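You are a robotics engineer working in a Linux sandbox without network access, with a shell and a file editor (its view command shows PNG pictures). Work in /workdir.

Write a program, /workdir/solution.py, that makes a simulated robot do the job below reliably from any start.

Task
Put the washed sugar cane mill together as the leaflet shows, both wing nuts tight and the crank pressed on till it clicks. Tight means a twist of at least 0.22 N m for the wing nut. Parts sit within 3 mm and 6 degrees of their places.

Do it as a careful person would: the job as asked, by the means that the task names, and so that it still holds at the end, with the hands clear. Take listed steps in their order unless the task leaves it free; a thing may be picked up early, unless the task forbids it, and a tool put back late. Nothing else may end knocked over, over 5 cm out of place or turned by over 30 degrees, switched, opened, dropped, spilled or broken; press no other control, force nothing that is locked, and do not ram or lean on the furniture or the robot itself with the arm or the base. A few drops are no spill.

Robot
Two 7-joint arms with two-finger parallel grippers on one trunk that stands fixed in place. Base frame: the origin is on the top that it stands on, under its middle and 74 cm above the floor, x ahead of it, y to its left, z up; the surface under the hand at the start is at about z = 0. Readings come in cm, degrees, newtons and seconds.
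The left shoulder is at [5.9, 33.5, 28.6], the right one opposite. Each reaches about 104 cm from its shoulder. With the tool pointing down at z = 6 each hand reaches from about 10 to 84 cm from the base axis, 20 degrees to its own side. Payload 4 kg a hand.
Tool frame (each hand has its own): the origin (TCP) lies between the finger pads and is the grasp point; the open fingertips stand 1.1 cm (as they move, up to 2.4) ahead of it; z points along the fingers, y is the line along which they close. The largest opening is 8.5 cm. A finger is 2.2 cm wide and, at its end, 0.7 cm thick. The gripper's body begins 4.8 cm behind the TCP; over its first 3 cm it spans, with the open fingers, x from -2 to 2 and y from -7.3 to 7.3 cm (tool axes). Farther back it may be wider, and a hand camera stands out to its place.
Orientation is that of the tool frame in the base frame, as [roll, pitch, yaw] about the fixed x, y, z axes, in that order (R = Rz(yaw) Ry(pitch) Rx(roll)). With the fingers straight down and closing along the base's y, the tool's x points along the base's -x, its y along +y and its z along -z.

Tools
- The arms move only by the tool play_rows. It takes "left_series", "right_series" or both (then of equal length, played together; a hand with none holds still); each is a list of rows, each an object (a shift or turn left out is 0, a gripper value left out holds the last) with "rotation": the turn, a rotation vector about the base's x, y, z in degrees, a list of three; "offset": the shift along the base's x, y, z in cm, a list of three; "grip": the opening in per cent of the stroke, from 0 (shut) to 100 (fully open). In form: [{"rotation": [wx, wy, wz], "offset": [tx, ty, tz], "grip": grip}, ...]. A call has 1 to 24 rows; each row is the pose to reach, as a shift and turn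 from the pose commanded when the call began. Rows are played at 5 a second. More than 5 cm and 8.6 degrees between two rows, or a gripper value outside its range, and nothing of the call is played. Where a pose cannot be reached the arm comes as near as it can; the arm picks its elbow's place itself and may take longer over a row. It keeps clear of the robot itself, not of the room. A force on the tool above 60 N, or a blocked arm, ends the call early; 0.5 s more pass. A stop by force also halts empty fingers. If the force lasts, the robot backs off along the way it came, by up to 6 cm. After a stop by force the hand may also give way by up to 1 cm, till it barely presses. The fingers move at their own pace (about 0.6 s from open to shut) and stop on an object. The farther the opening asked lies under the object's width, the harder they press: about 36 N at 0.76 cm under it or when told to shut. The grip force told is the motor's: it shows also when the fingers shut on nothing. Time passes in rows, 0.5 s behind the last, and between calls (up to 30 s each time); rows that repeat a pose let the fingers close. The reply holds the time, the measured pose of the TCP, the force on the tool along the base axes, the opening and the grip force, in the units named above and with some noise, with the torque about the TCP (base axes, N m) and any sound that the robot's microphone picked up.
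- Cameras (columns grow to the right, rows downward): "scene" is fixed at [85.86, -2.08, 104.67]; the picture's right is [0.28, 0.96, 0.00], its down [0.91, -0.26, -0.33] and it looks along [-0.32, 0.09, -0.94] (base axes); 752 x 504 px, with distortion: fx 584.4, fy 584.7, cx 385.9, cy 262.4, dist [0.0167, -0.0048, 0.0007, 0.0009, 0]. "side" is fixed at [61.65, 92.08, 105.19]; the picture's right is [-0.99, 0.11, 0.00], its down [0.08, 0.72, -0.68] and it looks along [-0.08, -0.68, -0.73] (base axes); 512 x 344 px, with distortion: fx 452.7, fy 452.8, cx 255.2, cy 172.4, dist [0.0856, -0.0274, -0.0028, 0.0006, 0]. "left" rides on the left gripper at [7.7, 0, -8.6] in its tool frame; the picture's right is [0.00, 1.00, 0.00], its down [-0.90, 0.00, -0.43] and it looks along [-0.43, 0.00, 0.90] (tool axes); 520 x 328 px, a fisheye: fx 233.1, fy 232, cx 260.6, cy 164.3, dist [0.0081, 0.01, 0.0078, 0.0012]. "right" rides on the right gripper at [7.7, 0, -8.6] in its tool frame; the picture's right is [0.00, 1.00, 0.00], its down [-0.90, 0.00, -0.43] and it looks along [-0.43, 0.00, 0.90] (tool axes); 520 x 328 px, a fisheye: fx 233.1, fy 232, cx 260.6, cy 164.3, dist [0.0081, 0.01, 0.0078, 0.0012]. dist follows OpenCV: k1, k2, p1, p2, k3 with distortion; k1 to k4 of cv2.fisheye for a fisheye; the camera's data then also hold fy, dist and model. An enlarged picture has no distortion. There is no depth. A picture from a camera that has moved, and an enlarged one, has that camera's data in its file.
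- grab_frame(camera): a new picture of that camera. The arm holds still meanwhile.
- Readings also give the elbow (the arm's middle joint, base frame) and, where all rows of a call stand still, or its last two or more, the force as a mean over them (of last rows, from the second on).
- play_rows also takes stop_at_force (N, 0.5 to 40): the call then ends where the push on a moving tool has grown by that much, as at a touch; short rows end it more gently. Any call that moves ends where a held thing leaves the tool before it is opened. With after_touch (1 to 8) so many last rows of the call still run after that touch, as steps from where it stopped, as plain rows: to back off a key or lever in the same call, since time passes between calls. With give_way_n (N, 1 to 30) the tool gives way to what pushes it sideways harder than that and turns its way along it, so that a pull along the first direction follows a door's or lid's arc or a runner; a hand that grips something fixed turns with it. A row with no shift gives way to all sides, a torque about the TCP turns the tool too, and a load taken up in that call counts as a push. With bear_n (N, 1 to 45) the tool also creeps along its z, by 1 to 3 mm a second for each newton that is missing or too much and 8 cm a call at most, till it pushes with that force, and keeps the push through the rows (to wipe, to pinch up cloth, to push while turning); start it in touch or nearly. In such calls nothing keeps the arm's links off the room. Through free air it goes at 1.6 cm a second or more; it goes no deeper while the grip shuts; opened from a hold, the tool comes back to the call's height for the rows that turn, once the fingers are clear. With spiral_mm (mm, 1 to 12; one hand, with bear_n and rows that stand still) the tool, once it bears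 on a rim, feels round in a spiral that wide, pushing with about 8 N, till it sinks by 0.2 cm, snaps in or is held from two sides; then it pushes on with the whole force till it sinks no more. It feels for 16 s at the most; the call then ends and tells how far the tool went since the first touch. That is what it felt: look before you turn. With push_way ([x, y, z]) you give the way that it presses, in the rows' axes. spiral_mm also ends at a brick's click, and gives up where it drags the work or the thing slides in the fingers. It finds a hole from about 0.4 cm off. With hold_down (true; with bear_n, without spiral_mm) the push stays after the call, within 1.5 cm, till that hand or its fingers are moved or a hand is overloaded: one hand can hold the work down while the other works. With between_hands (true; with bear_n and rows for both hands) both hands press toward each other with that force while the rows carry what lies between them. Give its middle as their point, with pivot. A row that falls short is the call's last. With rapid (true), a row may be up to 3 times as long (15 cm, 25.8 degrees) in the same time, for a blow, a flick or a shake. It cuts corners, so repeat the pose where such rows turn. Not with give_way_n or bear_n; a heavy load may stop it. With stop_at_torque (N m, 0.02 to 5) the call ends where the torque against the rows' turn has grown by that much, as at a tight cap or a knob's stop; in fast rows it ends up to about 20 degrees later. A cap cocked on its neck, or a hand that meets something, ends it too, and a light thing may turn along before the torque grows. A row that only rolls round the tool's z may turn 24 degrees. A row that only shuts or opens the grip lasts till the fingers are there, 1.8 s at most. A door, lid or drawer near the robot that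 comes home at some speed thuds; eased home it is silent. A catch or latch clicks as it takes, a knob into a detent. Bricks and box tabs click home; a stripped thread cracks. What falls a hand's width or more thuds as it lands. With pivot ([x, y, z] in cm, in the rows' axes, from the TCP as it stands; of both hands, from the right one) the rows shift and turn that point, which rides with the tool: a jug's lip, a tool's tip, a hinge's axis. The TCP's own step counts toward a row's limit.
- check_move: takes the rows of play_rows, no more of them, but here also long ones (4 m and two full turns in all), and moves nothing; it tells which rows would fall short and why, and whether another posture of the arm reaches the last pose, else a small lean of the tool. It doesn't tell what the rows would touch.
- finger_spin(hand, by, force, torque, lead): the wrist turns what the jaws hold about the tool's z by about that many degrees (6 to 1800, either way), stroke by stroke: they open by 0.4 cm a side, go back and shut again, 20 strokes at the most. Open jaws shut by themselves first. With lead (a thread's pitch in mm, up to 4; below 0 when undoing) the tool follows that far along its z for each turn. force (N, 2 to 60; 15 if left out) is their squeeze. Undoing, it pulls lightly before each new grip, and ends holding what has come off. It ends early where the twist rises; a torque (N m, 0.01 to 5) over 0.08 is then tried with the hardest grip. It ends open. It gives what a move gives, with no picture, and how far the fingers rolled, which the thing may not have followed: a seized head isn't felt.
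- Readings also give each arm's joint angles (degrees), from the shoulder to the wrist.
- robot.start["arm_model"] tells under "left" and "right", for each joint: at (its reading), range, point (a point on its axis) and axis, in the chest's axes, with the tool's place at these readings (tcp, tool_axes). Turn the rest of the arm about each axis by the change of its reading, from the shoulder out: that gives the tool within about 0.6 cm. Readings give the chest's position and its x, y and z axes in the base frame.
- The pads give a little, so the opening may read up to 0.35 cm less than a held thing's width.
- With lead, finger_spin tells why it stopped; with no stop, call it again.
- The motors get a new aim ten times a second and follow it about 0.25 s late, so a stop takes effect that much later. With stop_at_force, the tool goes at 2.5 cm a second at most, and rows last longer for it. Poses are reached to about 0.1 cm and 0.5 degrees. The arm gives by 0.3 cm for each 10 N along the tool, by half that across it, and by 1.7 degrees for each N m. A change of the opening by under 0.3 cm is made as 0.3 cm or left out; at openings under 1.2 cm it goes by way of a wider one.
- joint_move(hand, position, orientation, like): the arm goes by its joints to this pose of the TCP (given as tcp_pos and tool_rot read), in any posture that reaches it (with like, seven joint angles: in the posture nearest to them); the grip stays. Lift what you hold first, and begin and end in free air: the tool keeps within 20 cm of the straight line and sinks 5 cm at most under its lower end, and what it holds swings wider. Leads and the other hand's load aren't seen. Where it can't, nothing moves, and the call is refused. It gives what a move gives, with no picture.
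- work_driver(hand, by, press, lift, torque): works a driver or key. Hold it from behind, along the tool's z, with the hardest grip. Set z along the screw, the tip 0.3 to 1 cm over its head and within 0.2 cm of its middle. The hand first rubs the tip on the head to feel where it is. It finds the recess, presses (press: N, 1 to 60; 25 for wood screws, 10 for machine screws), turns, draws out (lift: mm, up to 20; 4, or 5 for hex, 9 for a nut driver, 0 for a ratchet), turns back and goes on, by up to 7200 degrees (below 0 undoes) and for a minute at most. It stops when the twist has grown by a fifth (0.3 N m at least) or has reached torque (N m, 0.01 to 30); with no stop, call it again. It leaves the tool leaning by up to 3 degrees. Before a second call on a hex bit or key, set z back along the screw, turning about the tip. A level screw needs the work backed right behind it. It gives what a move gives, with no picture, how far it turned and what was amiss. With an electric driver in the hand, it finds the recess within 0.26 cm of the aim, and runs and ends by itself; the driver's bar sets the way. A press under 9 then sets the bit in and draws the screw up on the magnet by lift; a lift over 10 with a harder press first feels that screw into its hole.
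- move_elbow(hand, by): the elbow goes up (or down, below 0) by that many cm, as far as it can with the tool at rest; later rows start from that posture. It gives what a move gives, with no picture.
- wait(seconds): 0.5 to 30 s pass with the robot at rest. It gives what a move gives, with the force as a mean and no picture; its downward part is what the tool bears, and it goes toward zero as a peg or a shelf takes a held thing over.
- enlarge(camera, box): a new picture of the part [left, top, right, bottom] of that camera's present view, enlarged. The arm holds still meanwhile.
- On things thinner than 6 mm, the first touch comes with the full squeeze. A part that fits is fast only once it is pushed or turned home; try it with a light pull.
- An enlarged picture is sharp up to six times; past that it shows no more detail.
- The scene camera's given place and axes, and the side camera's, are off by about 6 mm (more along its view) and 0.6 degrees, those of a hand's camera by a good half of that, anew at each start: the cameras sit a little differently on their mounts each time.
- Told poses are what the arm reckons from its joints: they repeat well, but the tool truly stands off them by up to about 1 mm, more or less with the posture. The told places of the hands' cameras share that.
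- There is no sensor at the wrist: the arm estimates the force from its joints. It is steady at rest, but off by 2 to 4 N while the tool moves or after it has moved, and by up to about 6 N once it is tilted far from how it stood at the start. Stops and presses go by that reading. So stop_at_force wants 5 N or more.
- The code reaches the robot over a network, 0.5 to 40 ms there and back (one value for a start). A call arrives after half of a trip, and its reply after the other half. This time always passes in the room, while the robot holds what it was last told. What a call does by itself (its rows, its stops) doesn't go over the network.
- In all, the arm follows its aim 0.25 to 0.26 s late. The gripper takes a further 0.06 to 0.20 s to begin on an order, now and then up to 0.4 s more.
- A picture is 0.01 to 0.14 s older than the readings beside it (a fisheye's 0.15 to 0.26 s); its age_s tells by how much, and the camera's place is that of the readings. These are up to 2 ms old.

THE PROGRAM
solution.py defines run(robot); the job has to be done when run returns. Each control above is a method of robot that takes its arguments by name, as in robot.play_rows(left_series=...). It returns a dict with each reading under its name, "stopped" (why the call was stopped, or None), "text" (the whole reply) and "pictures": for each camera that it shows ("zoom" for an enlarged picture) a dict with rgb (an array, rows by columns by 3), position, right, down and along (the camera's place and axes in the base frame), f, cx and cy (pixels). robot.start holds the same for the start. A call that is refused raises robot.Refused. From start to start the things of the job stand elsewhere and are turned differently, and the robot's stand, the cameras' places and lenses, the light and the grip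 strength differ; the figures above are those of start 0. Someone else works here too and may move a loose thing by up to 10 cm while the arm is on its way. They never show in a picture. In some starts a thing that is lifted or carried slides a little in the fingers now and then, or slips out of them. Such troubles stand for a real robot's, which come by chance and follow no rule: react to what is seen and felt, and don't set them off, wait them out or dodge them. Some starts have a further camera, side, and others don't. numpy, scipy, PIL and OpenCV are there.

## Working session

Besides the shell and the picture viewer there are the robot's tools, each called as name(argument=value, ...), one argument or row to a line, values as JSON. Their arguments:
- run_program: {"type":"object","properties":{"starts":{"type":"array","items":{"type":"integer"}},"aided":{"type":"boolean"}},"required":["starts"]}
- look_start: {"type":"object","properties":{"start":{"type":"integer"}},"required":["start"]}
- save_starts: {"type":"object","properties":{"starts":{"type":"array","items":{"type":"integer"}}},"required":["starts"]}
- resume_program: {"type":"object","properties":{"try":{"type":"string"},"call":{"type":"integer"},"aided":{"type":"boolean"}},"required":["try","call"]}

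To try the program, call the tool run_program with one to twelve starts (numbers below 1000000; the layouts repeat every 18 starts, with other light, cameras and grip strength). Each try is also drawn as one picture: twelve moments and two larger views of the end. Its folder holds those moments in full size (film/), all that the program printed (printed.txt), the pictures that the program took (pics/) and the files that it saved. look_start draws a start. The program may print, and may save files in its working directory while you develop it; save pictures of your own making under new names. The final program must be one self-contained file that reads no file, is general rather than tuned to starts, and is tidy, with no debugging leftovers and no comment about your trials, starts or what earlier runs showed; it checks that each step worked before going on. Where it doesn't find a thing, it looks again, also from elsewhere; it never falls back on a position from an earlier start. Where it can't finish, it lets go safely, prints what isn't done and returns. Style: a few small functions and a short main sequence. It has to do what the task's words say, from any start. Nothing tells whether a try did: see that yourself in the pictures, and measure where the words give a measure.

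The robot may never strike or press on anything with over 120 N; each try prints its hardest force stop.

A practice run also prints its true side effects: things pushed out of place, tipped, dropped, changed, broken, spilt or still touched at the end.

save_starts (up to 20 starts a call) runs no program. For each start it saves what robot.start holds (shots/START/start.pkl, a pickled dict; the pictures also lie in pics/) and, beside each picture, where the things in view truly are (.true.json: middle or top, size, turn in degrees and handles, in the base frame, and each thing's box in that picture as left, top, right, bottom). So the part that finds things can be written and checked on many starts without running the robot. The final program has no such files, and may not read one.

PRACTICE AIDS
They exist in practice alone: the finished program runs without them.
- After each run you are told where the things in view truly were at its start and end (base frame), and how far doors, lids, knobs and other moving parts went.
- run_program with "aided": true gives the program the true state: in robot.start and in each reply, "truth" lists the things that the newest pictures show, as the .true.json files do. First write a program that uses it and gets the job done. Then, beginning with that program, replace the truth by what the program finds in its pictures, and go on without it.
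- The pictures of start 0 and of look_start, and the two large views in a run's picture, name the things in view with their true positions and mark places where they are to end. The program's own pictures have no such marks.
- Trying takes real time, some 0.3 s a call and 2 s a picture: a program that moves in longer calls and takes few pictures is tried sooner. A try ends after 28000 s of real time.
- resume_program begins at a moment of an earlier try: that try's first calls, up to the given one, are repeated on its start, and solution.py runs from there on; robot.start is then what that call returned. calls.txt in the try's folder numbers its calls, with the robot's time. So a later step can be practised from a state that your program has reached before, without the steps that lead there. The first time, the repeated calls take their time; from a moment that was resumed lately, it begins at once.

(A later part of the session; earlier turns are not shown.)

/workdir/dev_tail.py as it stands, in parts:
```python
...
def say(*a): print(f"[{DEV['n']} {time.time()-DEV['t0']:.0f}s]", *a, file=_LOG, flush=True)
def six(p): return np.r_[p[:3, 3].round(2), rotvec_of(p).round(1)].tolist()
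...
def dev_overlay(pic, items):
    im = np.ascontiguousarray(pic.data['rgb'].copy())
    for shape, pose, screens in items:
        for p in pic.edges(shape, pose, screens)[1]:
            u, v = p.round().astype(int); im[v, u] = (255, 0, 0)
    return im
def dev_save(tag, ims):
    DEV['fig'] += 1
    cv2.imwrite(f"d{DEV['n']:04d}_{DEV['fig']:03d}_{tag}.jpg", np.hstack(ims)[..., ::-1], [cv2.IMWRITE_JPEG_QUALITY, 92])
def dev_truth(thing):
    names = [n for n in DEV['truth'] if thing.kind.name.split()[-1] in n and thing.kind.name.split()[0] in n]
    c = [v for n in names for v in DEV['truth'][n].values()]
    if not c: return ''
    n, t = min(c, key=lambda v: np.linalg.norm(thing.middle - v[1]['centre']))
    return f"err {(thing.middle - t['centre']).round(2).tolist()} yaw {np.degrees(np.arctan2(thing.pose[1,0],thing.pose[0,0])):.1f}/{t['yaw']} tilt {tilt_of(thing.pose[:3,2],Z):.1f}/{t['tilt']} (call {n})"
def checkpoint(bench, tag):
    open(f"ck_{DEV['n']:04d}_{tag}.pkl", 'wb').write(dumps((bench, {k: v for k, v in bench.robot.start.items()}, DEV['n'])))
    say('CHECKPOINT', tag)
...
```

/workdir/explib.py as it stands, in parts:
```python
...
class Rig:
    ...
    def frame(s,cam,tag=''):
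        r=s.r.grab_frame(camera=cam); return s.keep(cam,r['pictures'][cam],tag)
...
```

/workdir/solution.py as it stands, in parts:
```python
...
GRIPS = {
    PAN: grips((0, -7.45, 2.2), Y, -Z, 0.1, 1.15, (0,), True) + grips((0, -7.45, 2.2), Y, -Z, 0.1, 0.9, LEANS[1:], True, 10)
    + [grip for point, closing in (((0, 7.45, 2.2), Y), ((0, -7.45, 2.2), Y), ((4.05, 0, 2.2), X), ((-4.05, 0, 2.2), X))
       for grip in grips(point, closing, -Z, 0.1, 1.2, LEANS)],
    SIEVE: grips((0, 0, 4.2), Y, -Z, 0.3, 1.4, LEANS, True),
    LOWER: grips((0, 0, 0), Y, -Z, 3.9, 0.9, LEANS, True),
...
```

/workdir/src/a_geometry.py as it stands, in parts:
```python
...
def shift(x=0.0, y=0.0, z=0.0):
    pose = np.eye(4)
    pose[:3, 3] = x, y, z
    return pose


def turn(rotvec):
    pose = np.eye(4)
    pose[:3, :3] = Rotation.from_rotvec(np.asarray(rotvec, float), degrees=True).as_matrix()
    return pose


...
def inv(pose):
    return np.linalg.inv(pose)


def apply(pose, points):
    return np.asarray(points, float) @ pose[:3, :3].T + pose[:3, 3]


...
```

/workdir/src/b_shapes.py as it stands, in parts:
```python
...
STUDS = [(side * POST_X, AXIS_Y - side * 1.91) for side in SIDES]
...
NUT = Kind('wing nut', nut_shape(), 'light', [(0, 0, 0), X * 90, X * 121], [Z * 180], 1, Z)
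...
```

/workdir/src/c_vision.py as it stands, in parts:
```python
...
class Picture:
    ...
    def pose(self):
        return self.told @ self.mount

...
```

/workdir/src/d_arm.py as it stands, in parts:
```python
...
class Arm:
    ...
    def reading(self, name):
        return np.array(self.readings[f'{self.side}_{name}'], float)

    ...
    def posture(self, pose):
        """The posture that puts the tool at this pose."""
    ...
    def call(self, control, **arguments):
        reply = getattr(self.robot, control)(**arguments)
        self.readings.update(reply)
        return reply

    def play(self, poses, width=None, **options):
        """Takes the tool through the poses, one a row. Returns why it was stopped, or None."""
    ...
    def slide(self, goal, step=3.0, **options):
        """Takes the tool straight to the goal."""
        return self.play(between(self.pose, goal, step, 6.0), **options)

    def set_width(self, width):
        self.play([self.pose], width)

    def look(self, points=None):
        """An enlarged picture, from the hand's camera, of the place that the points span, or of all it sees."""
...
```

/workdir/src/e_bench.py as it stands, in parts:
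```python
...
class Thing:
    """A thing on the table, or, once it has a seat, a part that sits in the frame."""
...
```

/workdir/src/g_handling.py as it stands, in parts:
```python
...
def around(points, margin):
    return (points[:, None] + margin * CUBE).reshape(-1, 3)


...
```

```bash
cd /workdir && cat src/h_steps.py build.py dev_tail.py dev_watch.py m_all.py /tmp/m.py lg.sh figs.py offline.py t_plan.py
```

```text
# ---------------------------------------------------------------- fitting the parts

SIEVE_IN_PAN = shift(y=-3.5, z=0.4)
SEATS = {PAN: [shift(0, PAN_Y, 1.4)], SIEVE: [shift(0, PAN_Y, 1.4) @ SIEVE_IN_PAN], LOWER: [shift(0, AXIS_Y, 6.35)],
         BLOCK: [shift(side * POST_X, AXIS_Y, 8.45) for side in SIDES], DRIVE: [shift(0, AXIS_Y, 10.55)],
         PLATE: [shift(0, AXIS_Y, 13.0)], NUT: [shift(*stud, 14.0) for stud in STUDS],
         CRANK: [shift(7.4, AXIS_Y, 10.55)]}
# The heights over its seat at which a part is lined up anew; it is let go at the last one.
HEIGHTS = {PAN: (12.5, 1.3, 0), SIEVE: (2.6, 0), LOWER: (8.0, 0), BLOCK: (6.6, 4.2), DRIVE: (3.8, 0), PLATE: (2.7, 0),
           NUT: (1.7, 0), CRANK: (0,)}


def see_frame(bench, arm, picture):
    """Corrects the frame's pose from a picture of the hand's camera."""
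    frame = bench.frame
    screens = bench.placed(frame) + arm.body(arm.pose, arm.width)[4:]
    pose, share = refine([picture], frame.shape, flat(frame.pose), [0.2, 0.2, 0.05, 0.1, 0.1, 0.4], screens, 0.8)
    bench.set_frame(pose)
    return share


def line_up(bench, arm, seat):
    """Brings the held part to a pose in the frame's axes, by sight of both."""
    thing = arm.held
    for _ in range(3):
        thing.pose = arm.pose @ arm.in_hand
        picture = arm.look(around(np.vstack([thing.corners, thing.corners - 2 * Z]), 0.5 + 3 / thing.shape.radius))
        see_frame(bench, arm, picture)
        see_held(bench, arm, picture)
        goal = bring(arm, bench.frame.pose @ seat)
        miss = gap(arm.pose, goal)
        arm.slide(goal)
        if miss[0] < 0.15 and miss[1] < 1.0:
            return


def lower_in(bench, arm, seat, grip):
    """Lowers the held part into its seat and lets go."""
    thing, heights = arm.held, HEIGHTS[arm.held.kind]
    go(bench, arm, bring(arm, bench.frame.pose @ shift(z=heights[0] + 1) @ seat))
    for here, there in zip(heights, heights[1:]):
        line_up(bench, arm, shift(z=here) @ seat)
        goal = bring(arm, bench.frame.pose @ shift(z=there - 0.1) @ seat)
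        arm.slide(goal, 0.5, stop_at_force=7)
        if (arm.pose - goal)[2, 3] > 0.4:
            arm.slide(shift(z=0.2) @ arm.pose)
            arm.play([arm.pose] * 3, bear_n=6, spiral_mm=4, push_way=[0, 0, -1])
        if (arm.pose - goal)[2, 3] > 0.4:
            raise Trouble(f'the {thing.kind.name} does not go in')
    let_go(arm, grip.opening)
    thing.seat = seat
    bench.set_frame(bench.frame.pose)


def fit_part(bench, thing, seat):
    for _ in range(4):
        picture = locate(bench, thing)
        goal = bench.frame.pose @ shift(z=HEIGHTS[thing.kind][-1]) @ seat
        arm, carry, final = plan(bench, thing, goal)
        take(bench, arm, thing, carry, picture)
        if final:
            return lower_in(bench, arm, seat @ inv(goal) @ carry.end, carry.grip)
        set_down(bench, arm, carry)
"""build.py final | build.py dev MAIN.py [checkpoint.pkl]"""
import glob,sys,base64,zlib
src='\n\n'.join(open(f).read().rstrip('\n')+'\n' for f in sorted(glob.glob('/workdir/src/[a-z]_*.py')))
if sys.argv[1]=='dev':
    src+=open('/workdir/dev_tail.py').read()+open('/workdir/dev_watch.py').read()
    src+='\nBLOB = %r\n'%(base64.b64encode(zlib.compress(open(sys.argv[3],'rb').read())) if len(sys.argv)>3 else None)
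    src+=open(sys.argv[2]).read()
    src+='''
def run(robot):
    robot = DEV['robot'] = Proxy(robot)
    bench = restore(robot, BLOB) if BLOB else Bench(robot)
    DEV['bench'] = bench
    try: dev_main(bench)
    except Exception as e: traceback.print_exc(file=_LOG); print(repr(e)); 'last' in DEV and say(show_last('crash'))
    checkpoint(bench, 'end'); say('cpu', time.process_time())
'''
open('/workdir/solution.py','w').write(src); compile(src,'solution.py','exec'); print(len(src.split('\n')),'lines')


# ================================================================ DEV HARNESS
import pickle, time, sys, io, os, base64, traceback, zlib
DEV = dict(n=0, fig=0, t0=time.time(), truth={})
_G = globals()
import types
sys.modules['sol'] = _m = types.ModuleType('sol')
for _n in ('Bench', 'Arm', 'Thing', 'Grip'):
    if _n in _G: _G[_n].__module__ = 'sol'; setattr(_m, _n, _G[_n])
_LOG = open('log.txt', 'w') if __name__ != 'offline' else sys.stdout
class _P(pickle.Pickler):
    def persistent_id(self, o):
        if isinstance(o, Kind): return ('kind', [k for k, v in _G.items() if v is o][0])
        if isinstance(o, Shape):
            for k, v in _G.items():
                if v is o: return ('shape', k)
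                if isinstance(v, Kind) and v.shape is o: return ('kshape', k)
            return ('fingers', round(float(o.solids[1][:, 1].min() * 2), 1))
        if isinstance(o, Proxy): return ('robot', '')
        if isinstance(o, Picture): return ('pic', (o.data, o.mount, o.screens))
class _U(pickle.Unpickler):
    def persistent_load(self, p):
        t, k = p
        if t in ('kind', 'shape'): return _G[k]
        if t == 'kshape': return _G[k].shape
        if t == 'fingers': return fingers_shape(k)
        if t == 'pic': return Picture(*k)
        return DEV.get('robot')
    def find_class(self, m, n):
        return _G[n] if n in ('Bench', 'Arm', 'Thing', 'Grip') else super().find_class(m, n)
def dumps(o):
    b = io.BytesIO(); _P(b).dump(o); return b.getvalue()
def loads(b): return _U(io.BytesIO(b)).load()
def say(*a): print(f"[{DEV['n']} {time.time()-DEV['t0']:.0f}s]", *a, file=_LOG, flush=True)
def six(p): return np.r_[p[:3, 3].round(2), rotvec_of(p).round(1)].tolist()
class Proxy:
    def __init__(self, robot):
        self.r, self.start, self.Refused = robot, robot.start, robot.Refused
        self.note(robot.start)
    def note(self, r):
        for t in r.get('truth') or []: DEV['truth'].setdefault(t['name'], {})[tuple(t['centre'])] = (DEV['n'], t)
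    def __getattr__(self, name):
        def f(**k):
            try: r = getattr(self.r, name)(**k)
            except self.Refused as e:
                say('REFUSED', name, e); raise
            DEV['n'] += 1; self.note(r)
            extra = [l for l in r['text'].split('\n') if l and not l.startswith(('left_', 'right_', 'left joints', 'right joints', 'time_s', 'chest', 'truth'))] if name not in ('enlarge', 'grab_frame') else []
            if r['stopped'] or extra: say('   ', name, ' '.join(extra).replace('the force on the tool changed by as much as was asked; the commanded pose now lies on the row\'s line, as far along as the tool got', 'FORCE')[:600])
            return r
        return f
def dev_overlay(pic, items):
    im = np.ascontiguousarray(pic.data['rgb'].copy())
    for shape, pose, screens in items:
        for p in pic.edges(shape, pose, screens)[1]:
            u, v = p.round().astype(int); im[v, u] = (255, 0, 0)
    return im
def dev_save(tag, ims):
    DEV['fig'] += 1
    cv2.imwrite(f"d{DEV['n']:04d}_{DEV['fig']:03d}_{tag}.jpg", np.hstack(ims)[..., ::-1], [cv2.IMWRITE_JPEG_QUALITY, 92])
def dev_truth(thing):
    names = [n for n in DEV['truth'] if thing.kind.name.split()[-1] in n and thing.kind.name.split()[0] in n]
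    c = [v for n in names for v in DEV['truth'][n].values()]
    if not c: return ''
    n, t = min(c, key=lambda v: np.linalg.norm(thing.middle - v[1]['centre']))
    return f"err {(thing.middle - t['centre']).round(2).tolist()} yaw {np.degrees(np.arctan2(thing.pose[1,0],thing.pose[0,0])):.1f}/{t['yaw']} tilt {tilt_of(thing.pose[:3,2],Z):.1f}/{t['tilt']} (call {n})"
def checkpoint(bench, tag):
    open(f"ck_{DEV['n']:04d}_{tag}.pkl", 'wb').write(dumps((bench, {k: v for k, v in bench.robot.start.items()}, DEV['n'])))
    say('CHECKPOINT', tag)
def restore(robot, blob):
    DEV['robot'] = robot
    now = robot.start
    bench, start, DEV['n'] = loads(zlib.decompress(base64.b64decode(blob)))
    robot.start = start
    bench.left.readings.update({k: v for k, v in now.items() if k.startswith(('left_', 'right_'))})
    return bench
def watch(name, after=None, before=None):
    if name not in _G: return
    f = _G[name]
    def g(*a, **k):
        if before: before(*a, **k)
        r = f(*a, **k)
        if after: after(r, *a, **k)
        return r
    _G[name] = g
watch('calibrate', lambda r, bench, arm: say('calibrated', arm.side, six(arm.mount), dev_truth(bench.frame)))
_fit = fit
def fit(scene, spread, reaches, start=0.0):
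    r = _fit(scene, spread, reaches, start)
    DEV['last'] = (scene, r)
    return r
def show_last(tag):
    scene, (numbers, shares) = DEV['last']
    ims = {}
    for pic, cam, shape, pose, screens in scene(numbers):
        ims.setdefault(id(pic), (pic, []))[1].append((shape, pic.pose @ inv(cam) @ pose, screens))
    ims = [dev_overlay(*v) for v in ims.values()]
    h = max(i.shape[0] for i in ims)
    dev_save(tag, [np.pad(i, ((0, h - i.shape[0]), (0, 0), (0, 0))) for i in ims])
    return np.round(shares, 2).tolist()
watch('calibrate', lambda r, bench, arm: say('   shares', show_last('cal')))
watch('sightings', lambda r, bench, picture, kind, *a: say('sightings', kind.name, [(round(float(m), 2), round(float(s), 2)) for m, s, p in r], dev_truth(Thing(kind, r[0][2])) if r else ''))
def _added(r, bench, picture, kind, *a):
    t = bench.things[-1]
    if kind is SIEVE:
        say('final', [(t.kind.name, dev_truth(t)) for t in bench.things])
        dev_save('survey', [cv2.resize(dev_overlay(picture, [(t.shape, t.pose, []) for t in bench.things]), None, fx=1, fy=1)])
watch('add_best', _added)
watch('add_leaflet', lambda r, bench, p: say('leaflet', dev_truth(bench.things[-1])))
def _refined(r, pictures, shape, pose, spread, screens, doubt, pivot=None):
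    caller = sys._getframe(2).f_code.co_name
    if caller == 'at_rest': caller = sys._getframe(3).f_code.co_name
    if caller == '<genexpr>': caller = 'held'
    if caller in ('sightings', 'calibrate', 'add_leaflet'): return
    name = [v.name for v in _G.values() if isinstance(v, Kind) and v.shape is shape]
    pv = shift(*apply(pose, shape.centre)) if pivot is None else pivot
    d = six(inv(pv) @ r[0] @ inv(pose) @ pv)
    ims = [dev_overlay(p, [(shape, r[0], screens)]) for p in pictures]
    dev_save(caller, ims)
    kind = [v for v in _G.values() if isinstance(v, Kind) and v.shape is shape]
    say('  ', caller, name, 'moved', d, 'share', round(r[1], 2), 'fig', DEV['fig'], dev_truth(Thing(kind[0], r[0])) if kind and shape is not FRAME.shape else '')
    open(f"f{DEV['fig']:03d}.pkl", 'wb').write(dumps((pictures, shape, pose, spread, screens, doubt, pivot, r)))
watch('refine', _refined)
watch('inspect', lambda r, bench, thing, spot: r and dev_save('inspect', [dev_overlay(r, [(thing.shape, thing.pose, [])])]))
watch('plan', lambda r, bench, thing, goal: say('plan', thing.kind.name, r[0].side, 'grip', (GRIPS[thing.kind]+[r[1].grip]).index(r[1].grip), 'final', r[2], 'pick', r[0].posture(r[1].start @ r[1].grip.pose).round().tolist(), 'put', r[0].posture(r[1].end @ r[1].grip.pose).round().tolist(), six(r[1].end)[:3]))
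watch('take', lambda r, bench, arm, thing, carry, first: say('taken', thing.kind.name, 'width', arm.width, 'force', arm.reading('gripper_force'), arm.reading('wrist_force').tolist(), 'in hand', six(arm.in_hand @ carry.grip.pose)))
watch('let_go', before=lambda arm, o: say('let go at', six(inv(DEV['bench'].frame.pose) @ arm.pose @ arm.in_hand), 'z', round((arm.pose @ arm.in_hand)[2, 3], 2), 'force', arm.reading('wrist_force').tolist()))
def dev_main(bench):
    if not BLOB: survey(bench); checkpoint(bench,'survey')
    for kind in (PAN,SIEVE,LOWER,BLOCK,DRIVE,PLATE):
        for thing,seat in zip(bench.all_of(kind),SEATS[kind]):
            if thing.seat is None:
                fit_part(bench,thing,seat); checkpoint(bench,kind.name.split()[-1])
def dev_main(bench):
    arm=bench.left; r=bench.robot; thing=arm.held
    arm.in_hand=inv(GRIPS[NUT][0].pose)
    def st(tag): say(tag,six(inv(bench.frame.pose)@arm.pose@arm.in_hand),'F',arm.reading('wrist_force').tolist(),'T',arm.reading('wrist_torque').tolist(),'w',arm.width,'roll',arm.posture(arm.pose).round()[5],arm.readings['time_s'])
    st('start')
    arm.slide(shift(z=0.3)@arm.pose); st('up')
    arm.play([arm.pose]*3,bear_n=6,spiral_mm=3,push_way=[0,0,-1]); st('spiral')
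    checkpoint(bench,'spiral')
    angle=150-arm.posture(arm.pose)[5]
    for k in range(14):
        p=arm.pose; n=int(angle/8)+1
        s=arm.play([p@turn(Z*angle*(i+1)/n) for i in range(n)],bear_n=4,stop_at_torque=0.12); st(f'stroke{k}')
        if s: break
        arm.set_width(4.8); p=arm.pose
        arm.play([p@turn(Z*-22.5*(i+1)) for i in range(8)]); 
        if k<2 or k==6:
            pic=arm.look(around(apply(arm.pose@arm.in_hand,NUT.shape.corners),0.7)); dev_save('open',[dev_overlay(pic,[(NUT.shape,arm.pose@arm.in_hand,[])])]); say(dev_truth(Thing(NUT,arm.pose@arm.in_hand)))
        arm.set_width(0); st('  regrip'); angle=180
#!/bin/bash
grep -v "final \[\|^ *[~^]*$" runs/$1*/log.txt | sed 's/, /,/g' | cut -c1-${2:-220}
import sys,glob
from mont import mont
import cv2,numpy as np
run=glob.glob(f'runs/{sys.argv[1]}*')[0]; ims=[]
for n in sys.argv[4:]:
    im=cv2.imread(glob.glob(f'{run}/d*_{int(n):03d}_*.jpg')[0])[...,::-1]
    for k in range(0,im.shape[1],520):
        p=np.ascontiguousarray(im[:520,k:k+520]); cv2.putText(p,n,(4,18),0,.6,(255,255,0),1); ims.append(p)
mont(ims,'/tmp/a.png',int(sys.argv[2]),float(sys.argv[3]))
import os; os.environ["OPENBLAS_NUM_THREADS"]="1"; os.environ["OMP_NUM_THREADS"]="1"
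import glob,pickle,json,sys,os
_main=__name__
__name__='offline'
exec('\n\n'.join(open(f).read() for f in sorted(glob.glob('/workdir/src/[a-z]_*.py')))+open('/workdir/dev_tail.py').read())
from mont import mont
import tr
class Mock:
    def __init__(self,s): self.start=tr.start(s%18)
def set_pose(arm,pose,width=None):
    arm.readings[arm.side+'_tcp_pos']=pose[:3,3].tolist(); arm.readings[arm.side+'_tool_rot']=Rotation.from_matrix(pose[:3,:3]).as_euler('xyz',degrees=True).tolist()
    if width is not None: arm.readings[arm.side+'_gripper_width']=width
def load_ck(f):
    bench,start,n=loads(open(f,'rb').read()); return bench
def load_pic(f,arm=None,width=8.5,mount=np.eye(4)):
    d=json.load(open(f[:-4]+'.json')); d={k:np.array(v) if isinstance(v,list) else v for k,v in d.items()}; d['rgb']=cv2.imread(f)[...,::-1].copy()
    P=Picture(d,mount)
    if arm: P.screens=gripper(P.told@inv(arm.camera),width)[:1]
    return P
def show(pics,items,out='/tmp/a.png',cols=3,scale=1):
    mont([dev_overlay(p,[(s,q,[]) for s,q in items]) for p in pics],out,cols,scale)
exec(open('/workdir/offline.py').read())
import time
class Sim:
    Refused=RuntimeError
    def __init__(self,b): self.b=b; self.rows=0; self.worst=(99,'')
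    def play_rows(self,rapid=False,**k):
        for arm in self.b.arms:
            rows=k.get(arm.side+'_series')
            if not rows: continue
            st=arm.pose; prev=st
            for r in rows:
                p=turn(r.get('rotation',[0,0,0]))@st; p[:3,3]=st[:3,3]+r.get('offset',[0,0,0])
                d,a=gap(prev,p); assert d<=(15 if rapid else 5) and (a<=(25.8 if rapid else 8.6) or d<0.01 and a<=24),(d,a); prev=p; self.rows+=1
                s=arm.slack(p)
                if s<self.worst[0]: self.worst=(round(s),arm.side,arm.posture(p).round().tolist())
            w=rows[-1].get('grip'); w=None if w is None else (w*0.085 or DEV['w'])
            set_pose(arm,p,w)
        return {'stopped':None}
Arm.look=lambda self,points=None: 'pic'
refine=lambda pictures,shape,pose,*a: (pose,0.8)
sightings=lambda bench,picture,kind,spots,cell,thing: [(3,0.8,thing.pose)]
_plan=plan
def plan(bench,thing,goal):
    t0=time.time(); arm,c,final=_plan(bench,thing,goal); DEV['w']=c.grip.width
    DEV['out'].append(f"{arm.side[0]}{(GRIPS[thing.kind]+[c.grip]).index(c.grip) if c.grip.play<1 else 'P'}"+('' if final else f"@{c.end[0,3]:.0f},{c.end[1,3]:.0f}")+f"({c.cost:.0f}"+(f" {time.time()-t0:.0f}s)" if time.time()-t0>3 else ')'))
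    return arm,c,final
KINDS=[globals()[k] for k in sys.argv[1].split(',')] if sys.argv[1]!='all' else [PAN,SIEVE,LOWER,BLOCK,DRIVE,PLATE,NUT,CRANK]
for s in map(int,sys.argv[2:]):
    b=load_ck(f'benches/{s}.pkl'); b.robot=sim=Sim(b); DEV['out']=[]
    for a in b.arms: a.robot=sim
    for kind in (PAN,SIEVE,LOWER,BLOCK,DRIVE,PLATE,NUT,CRANK):
        for thing,seat in zip(b.all_of(kind),SEATS[kind]):
            if kind in KINDS:
                DEV['out'].append('| '+kind.name.split()[-1])
                try:
                    for _ in range(4):
                        pic=locate(b,thing)
                        goal=b.frame.pose@shift(z=HEIGHTS[kind][-1])@seat
                        arm,carry,final=plan(b,thing,goal); take(b,arm,thing,carry,pic)
                        if final: break
                        set_down(b,arm,carry)
                    if not final: raise Trouble('loops')
                    if kind is CRANK: go(b,arm,bring(arm,carry.end@shift(x=3))); let_go(arm,4)
                    else: lower_in(b,arm,seat@inv(goal)@carry.end,carry.grip)
                except Trouble as e:
                    DEV['out'].append(f'!!! {e} @{thing.middle.round()}')
                    for a in b.arms: a.held=None; set_pose(a,parking(a))
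            thing.seat=seat; b.set_frame(b.frame.pose)
    print(s,f'yaw {rotvec_of(b.frame.pose)[2]:.0f}',' '.join(DEV['out']),'rows',sim.rows,'slack',sim.worst,flush=True)
```

```bash
cd /workdir; ./lg.sh 019 260; ls runs/019_start4; cat runs/019_start4/printed.txt | tail -20; cat runs/019_start4/calls.txt | tail -8
```

```text
[327 33s] start [-4.95,5.68,15.09,0.3,-0.3,179.9] F [-0.8,-0.7,0.3] T [-0.04,-0.21,0.1] w 0.38 roll 30.0 455.7
[328 33s] up [-4.92,5.68,15.41,0.3,-0.3,179.9] F [-1.7,-0.4,0.6] T [-0.04,-0.36,0.03] w 0.38 roll 30.0 456.6
[329 36s]     play_rows the left tool went since the first touch: [0.04,-0.18,-0.8] stopped in row 3 (left hand): it sank and bears again,or is held from two sides; the commanded pose is now the measured one
[329 36s] spiral [-5.16,5.66,14.28,0.6,0.0,179.9] F [-1.6,-0.8,0.2] T [-0.05,-0.38,0.07] w 0.38 roll 30.0 459.9
[329 36s] CHECKPOINT spiral
[330 39s]     play_rows stopped in row 7 (left hand): the torque grew by the amount asked; the commanded pose is now the measured one
[330 39s] stroke0 [-5.18,5.65,14.26,0.7,0.3,138.4] F [-0.5,-1.7,2.1] T [-0.04,-0.28,0.03] w 0.38 roll 71.0 461.8
[330 39s] CHECKPOINT end
[330 39s] cpu 1.501267024
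calls.txt
ck_0329_spiral.pkl
ck_0330_end.pkl
film
film.png
log.txt
pics
printed.txt
solution.py
323 452.0 s enlarge
324 453.3 s play_rows
325 454.7 s play_rows
326 455.7 s wait
327 455.8 s enlarge
328 456.6 s play_rows
329 459.9 s play_rows
330 461.8 s play_rows
```

View /workdir/start0/pics/000_scene.png

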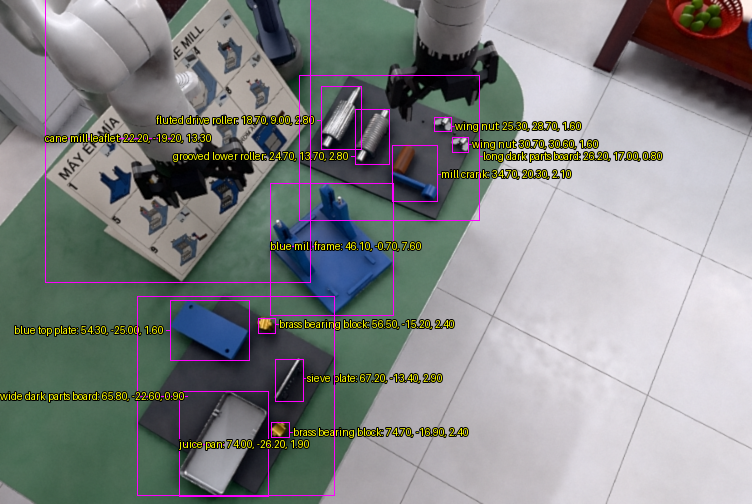

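```bash
cd /workdir && cat > /tmp/m.py <<'E'
def dev_main(bench):
    arm=bench.left; r=bench.robot; thing=arm.held
    def st(tag): say(tag,six(inv(bench.frame.pose)@arm.pose@arm.in_hand),'F',arm.reading('wrist_force').tolist(),'T',arm.reading('wrist_torque').tolist(),'w',arm.width,'roll',arm.posture(arm.pose).round()[5],arm.readings['time_s'])
    st('start')
    for k in range(12):
        s=None
        while arm.posture(arm.pose)[5]<125 and not s:
            p=arm.pose
            s=arm.play([p@turn(Z*6*(i+1)) for i in range(5)],bear_n=4,stop_at_torque=0.3); st(f'stroke{k}')
        if s: break
        arm.set_width(4.8); p=arm.pose
        arm.play([p@turn(Z*-22.5*(i+1)) for i in range(8)]); 
        if k<2 or k==6:
            pic=arm.look(around(apply(arm.pose@arm.in_hand,NUT.shape.corners),0.7)); dev_save('open',[dev_overlay(pic,[(NUT.shape,arm.pose@arm.in_hand,[])])]); say(dev_truth(Thing(NUT,arm.pose@arm.in_hand)))
        arm.set_width(0); st('  regrip')
E
python3 build.py dev /tmp/m.py runs/019_start4/ck_0329_spiral.pkl
```

```text
1472 lines
```

resume_program(
  try="019_start4",
  call=329,
  aided=true,
)

```text
start 4: the program ran to its end; ended at 488 s after 19 calls; force stops 0; side effects: none; picture: runs/020_start4/film.png
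truly, at the start (base frame, cm): blue mill frame middle [52.2, -6.7, 7.6], turned 102.0 degrees; juice pan middle [50.5, -40.3, 1.9], turned 90.0 degrees; sieve plate middle [58.0, -27.0, 2.9], turned 90.0 degrees; grooved lower roller middle [47.5, 25.5, 2.8], turned 179.0 degrees; fluted drive roller middle [40.0, 26.9, 2.8], turned -180.0 degrees; brass bearing block middle [54.3, -46.8, 1.6], turned 79.0 degrees; brass bearing block middle [52.3, -24.7, 2.4], turned 112.0 degrees; blue top plate middle [38.8, -28.2, 1.6], turned 137.0 degrees; wing nut middle [55.3, 31.5, 1.6], turned -87.0 degrees; wing nut middle [56.9, 41.3, 0.8], turned 154.0 degrees; mill crank middle [59.1, 22.3, 2.1], turned 180.0 degrees; long dark parts board middle [51.0, 26.5, 0.8], turned 90.0 degrees; wide dark parts board middle [50.5, -32.5, 0.9], turned 90.0 degrees; cane mill leaflet middle [19.2, -6.0, 13.3], turned 91.0 degrees
truly, at the end (base frame, cm): blue mill frame middle [52.2, -6.7, 7.6], turned 102.0 degrees; juice pan middle [52.5, -6.5, 2.5], turned 102.0 degrees; sieve plate middle [55.9, -5.7, 3.9], turned 102.0 degrees; grooved lower roller middle [48.6, -7.6, 6.4], turned 13.0 degrees; fluted drive roller middle [48.2, -6.0, 10.6], turned 13.0 degrees; brass bearing block middle [49.7, -12.6, 8.5], turned 103.0 degrees; blue top plate middle [48.6, -7.4, 12.6], turned -77.0 degrees; wing nut middle [55.4, 31.2, 1.5], turned -87.0 degrees; wing nut middle [47.8, -13.0, 15.4], turned -17.0 degrees; mill crank middle [59.1, 22.3, 2.1], turned 180.0 degrees; wide dark parts board middle [50.5, -32.5, 0.9], turned 90.0 degrees; cane mill leaflet middle [19.2, -6.0, 13.3], turned 91.0 degrees; long dark parts board middle [51.0, 26.5, 0.8], turned 90.0 degrees
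Refused('row 1 steps farther than a row can; nothing moved')
```

```bash
cd /workdir && ./lg.sh 020 260; cat runs/020_start4/printed.txt | tail -20
```

```text
[329 3s] start [-5.17,5.67,14.3,0.6,0.0,179.9] F [-1.6,-0.8,0.2] T [-0.05,-0.38,0.07] w 0.38 roll 30.0 459.9
[330 6s] stroke0 [-5.18,5.66,14.29,0.6,0.3,149.8] F [-0.5,-1.1,3.6] T [0.09,-0.02,0.2] w 0.38 roll 60.0 461.5
[331 8s] stroke0 [-5.19,5.66,14.28,0.7,0.3,119.9] F [-0.6,-1.4,3.4] T [0.09,-0.17,0.03] w 0.38 roll 90.0 463.0
[332 9s] stroke0 [-5.2,5.66,14.27,0.5,0.5,90.0] F [-1.9,-0.8,4.3] T [0.1,-0.13,0.1] w 0.38 roll 120.0 464.6
[333 11s] stroke0 [-5.19,5.66,14.26,0.2,0.5,59.9] F [-2.1,-0.2,2.6] T [-0.01,-0.2,0.02] w 0.38 roll 150.0 466.1
[338 16s] err [0.05,-0.02,-0.41] yaw -17.4/163.0 tilt 0.5/0 (call 338)
[339 17s]   regrip [-5.23,5.62,14.15,-0.7,0.4,-120.1] F [0.5,-0.3,2.9] T [-0.02,0.1,0.07] w 0.38 roll -30.0 473.4
[340 19s] stroke1 [-5.24,5.64,14.15,-0.7,0.4,-150.2] F [-0.1,-2.1,4.6] T [0.09,-0.06,0.06] w 0.38 roll 0.0 474.9
[341 21s] stroke1 [-5.24,5.66,14.14,0.8,0.2,179.9] F [-0.6,-1.9,5.4] T [0.09,-0.2,-0.06] w 0.38 roll 30.0 476.5
[342 24s] stroke1 [-5.22,5.71,14.13,0.9,0.3,150.0] F [-0.8,-0.8,4.3] T [-0.1,-0.12,0.2] w 0.38 roll 60.0 478.4
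[343 26s] stroke1 [-5.22,5.73,14.12,0.9,0.3,120.0] F [-3.7,-1.1,3.2] T [0.15,-0.4,0.15] w 0.38 roll 90.0 480.0
[344 29s] stroke1 [-5.19,5.74,14.11,0.6,0.5,90.0] F [-2.9,-0.2,5.9] T [-0.01,0.01,0.05] w 0.38 roll 120.0 481.5
[345 32s] stroke1 [-5.17,5.73,14.1,0.4,0.6,60.0] F [-2.4,0.5,4.0] T [-0.04,0.07,-0.03] w 0.38 roll 150.0 483.1
[347 35s] REFUSED play_rows row 1 steps farther than a row can; nothing moved
Traceback (most recent call last):
  File "solution.py",line 1469,in run
    try: dev_main(bench)
  File "solution.py",line 1460,in dev_main
    arm.play([p@turn(Z*-22.5*(i+1)) for i in range(8)]);
  File "solution.py",line 735,in play
    stopped = self.call('play_rows',**{f'{self.side}_series': rows},**options)['stopped']
  File "solution.py",line 721,in call
    reply = getattr(self.robot,control)(**arguments)
  File "solution.py",line 1363,in f
    try: r = getattr(self.r,name)(**k)
Refused: row 1 steps farther than a row can; nothing moved
[347 35s] CHECKPOINT end
[347 35s] cpu 1.637692227
Refused('row 1 steps farther than a row can; nothing moved')
```

```bash
cd /workdir && cat > /tmp/m.py <<'E'
def dev_main(bench):
    arm=bench.left; r=bench.robot; thing=arm.held
    def st(tag): say(tag,six(inv(bench.frame.pose)@arm.pose@arm.in_hand),'F',arm.reading('wrist_force').tolist(),'T',arm.reading('wrist_torque').tolist(),'w',arm.width,arm.reading('gripper_force'),'roll',arm.posture(arm.pose).round()[5],arm.readings['time_s'])
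    st('start')
    base=bench.frame.pose@shift(*STUDS[0],14.28)@turn(Z*180)@GRIPS[NUT][0].pose
    say(six(inv(base)@arm.pose))
    a0=30
    def at(roll,k): return base@shift(z=(roll-30+180*k)/360*0.11)@turn(Z*(roll-a0))
    roll=30
    for k in range(10):
        s=None
        while roll<150 and not s:
            step=60 if k<3 else 20
            s=arm.play([at(roll+step*(i+1)/(step//7+1),k) for i in range(step//7+1)],stop_at_torque=0.5); roll+=step; st(f'stroke{k}')
        if s: break
        arm.set_width(4.8)
        arm.play([at(150-22.5*(i+1),k)@shift(z=0.055*(i+1)/8) for i in range(8)],rapid=True); roll=-30
        arm.slide(at(-30,k+1))
        r.grab_frame(camera='left'); say(dev_truth(Thing(NUT,arm.pose@arm.in_hand)))
        arm.set_width(0); st('  regrip'); checkpoint(bench,f'k{k}')
    for i in range(6):
        arm.call('wait',seconds=0.5); st('wait')
        arm.play([arm.pose@turn(Z*3)]); st('more')
    arm.set_width(4.8);st('open'); r.grab_frame(camera='left'); say(dev_truth(Thing(NUT,arm.pose@arm.in_hand)))
E
python3 build.py dev /tmp/m.py runs/019_start4/ck_0329_spiral.pkl
```

```text
1481 lines
```

resume_program(
  try="019_start4",
  call=329,
  aided=true,
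)

```text
start 4: the program ran to its end; ended at 643 s after 145 calls; force stops 0; side effects: none; picture: runs/021_start4/film.png
truly, at the start (base frame, cm): blue mill frame middle [52.2, -6.7, 7.6], turned 102.0 degrees; juice pan middle [50.5, -40.3, 1.9], turned 90.0 degrees; sieve plate middle [58.0, -27.0, 2.9], turned 90.0 degrees; grooved lower roller middle [47.5, 25.5, 2.8], turned 179.0 degrees; fluted drive roller middle [40.0, 26.9, 2.8], turned -180.0 degrees; brass bearing block middle [54.3, -46.8, 1.6], turned 79.0 degrees; brass bearing block middle [52.3, -24.7, 2.4], turned 112.0 degrees; blue top plate middle [38.8, -28.2, 1.6], turned 137.0 degrees; wing nut middle [55.3, 31.5, 1.6], turned -87.0 degrees; wing nut middle [56.9, 41.3, 0.8], turned 154.0 degrees; mill crank middle [59.1, 22.3, 2.1], turned 180.0 degrees; long dark parts board middle [51.0, 26.5, 0.8], turned 90.0 degrees; wide dark parts board middle [50.5, -32.5, 0.9], turned 90.0 degrees; cane mill leaflet middle [19.2, -6.0, 13.3], turned 91.0 degrees
truly, at the end (base frame, cm): blue mill frame middle [52.2, -6.7, 7.6], turned 103.0 degrees; juice pan middle [52.5, -6.5, 2.5], turned 102.0 degrees; sieve plate middle [55.9, -5.7, 3.9], turned 102.0 degrees; grooved lower roller middle [48.6, -7.6, 6.4], turned 13.0 degrees; fluted drive roller middle [48.2, -6.0, 10.6], turned 12.0 degrees; brass bearing block middle [49.7, -12.6, 8.5], turned 102.0 degrees; blue top plate middle [48.6, -7.4, 12.6], turned -77.0 degrees; wing nut middle [55.4, 31.2, 1.5], turned -87.0 degrees; wing nut middle [47.8, -13.0, 15.0], turned -36.0 degrees; mill crank middle [59.1, 22.3, 2.1], turned 180.0 degrees; wide dark parts board middle [50.5, -32.5, 0.9], turned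 90.0 degrees; cane mill leaflet middle [19.2, -6.0, 13.3], turned 91.0 degrees; long dark parts board middle [51.0, 26.5, 0.8], turned 90.0 degrees
```

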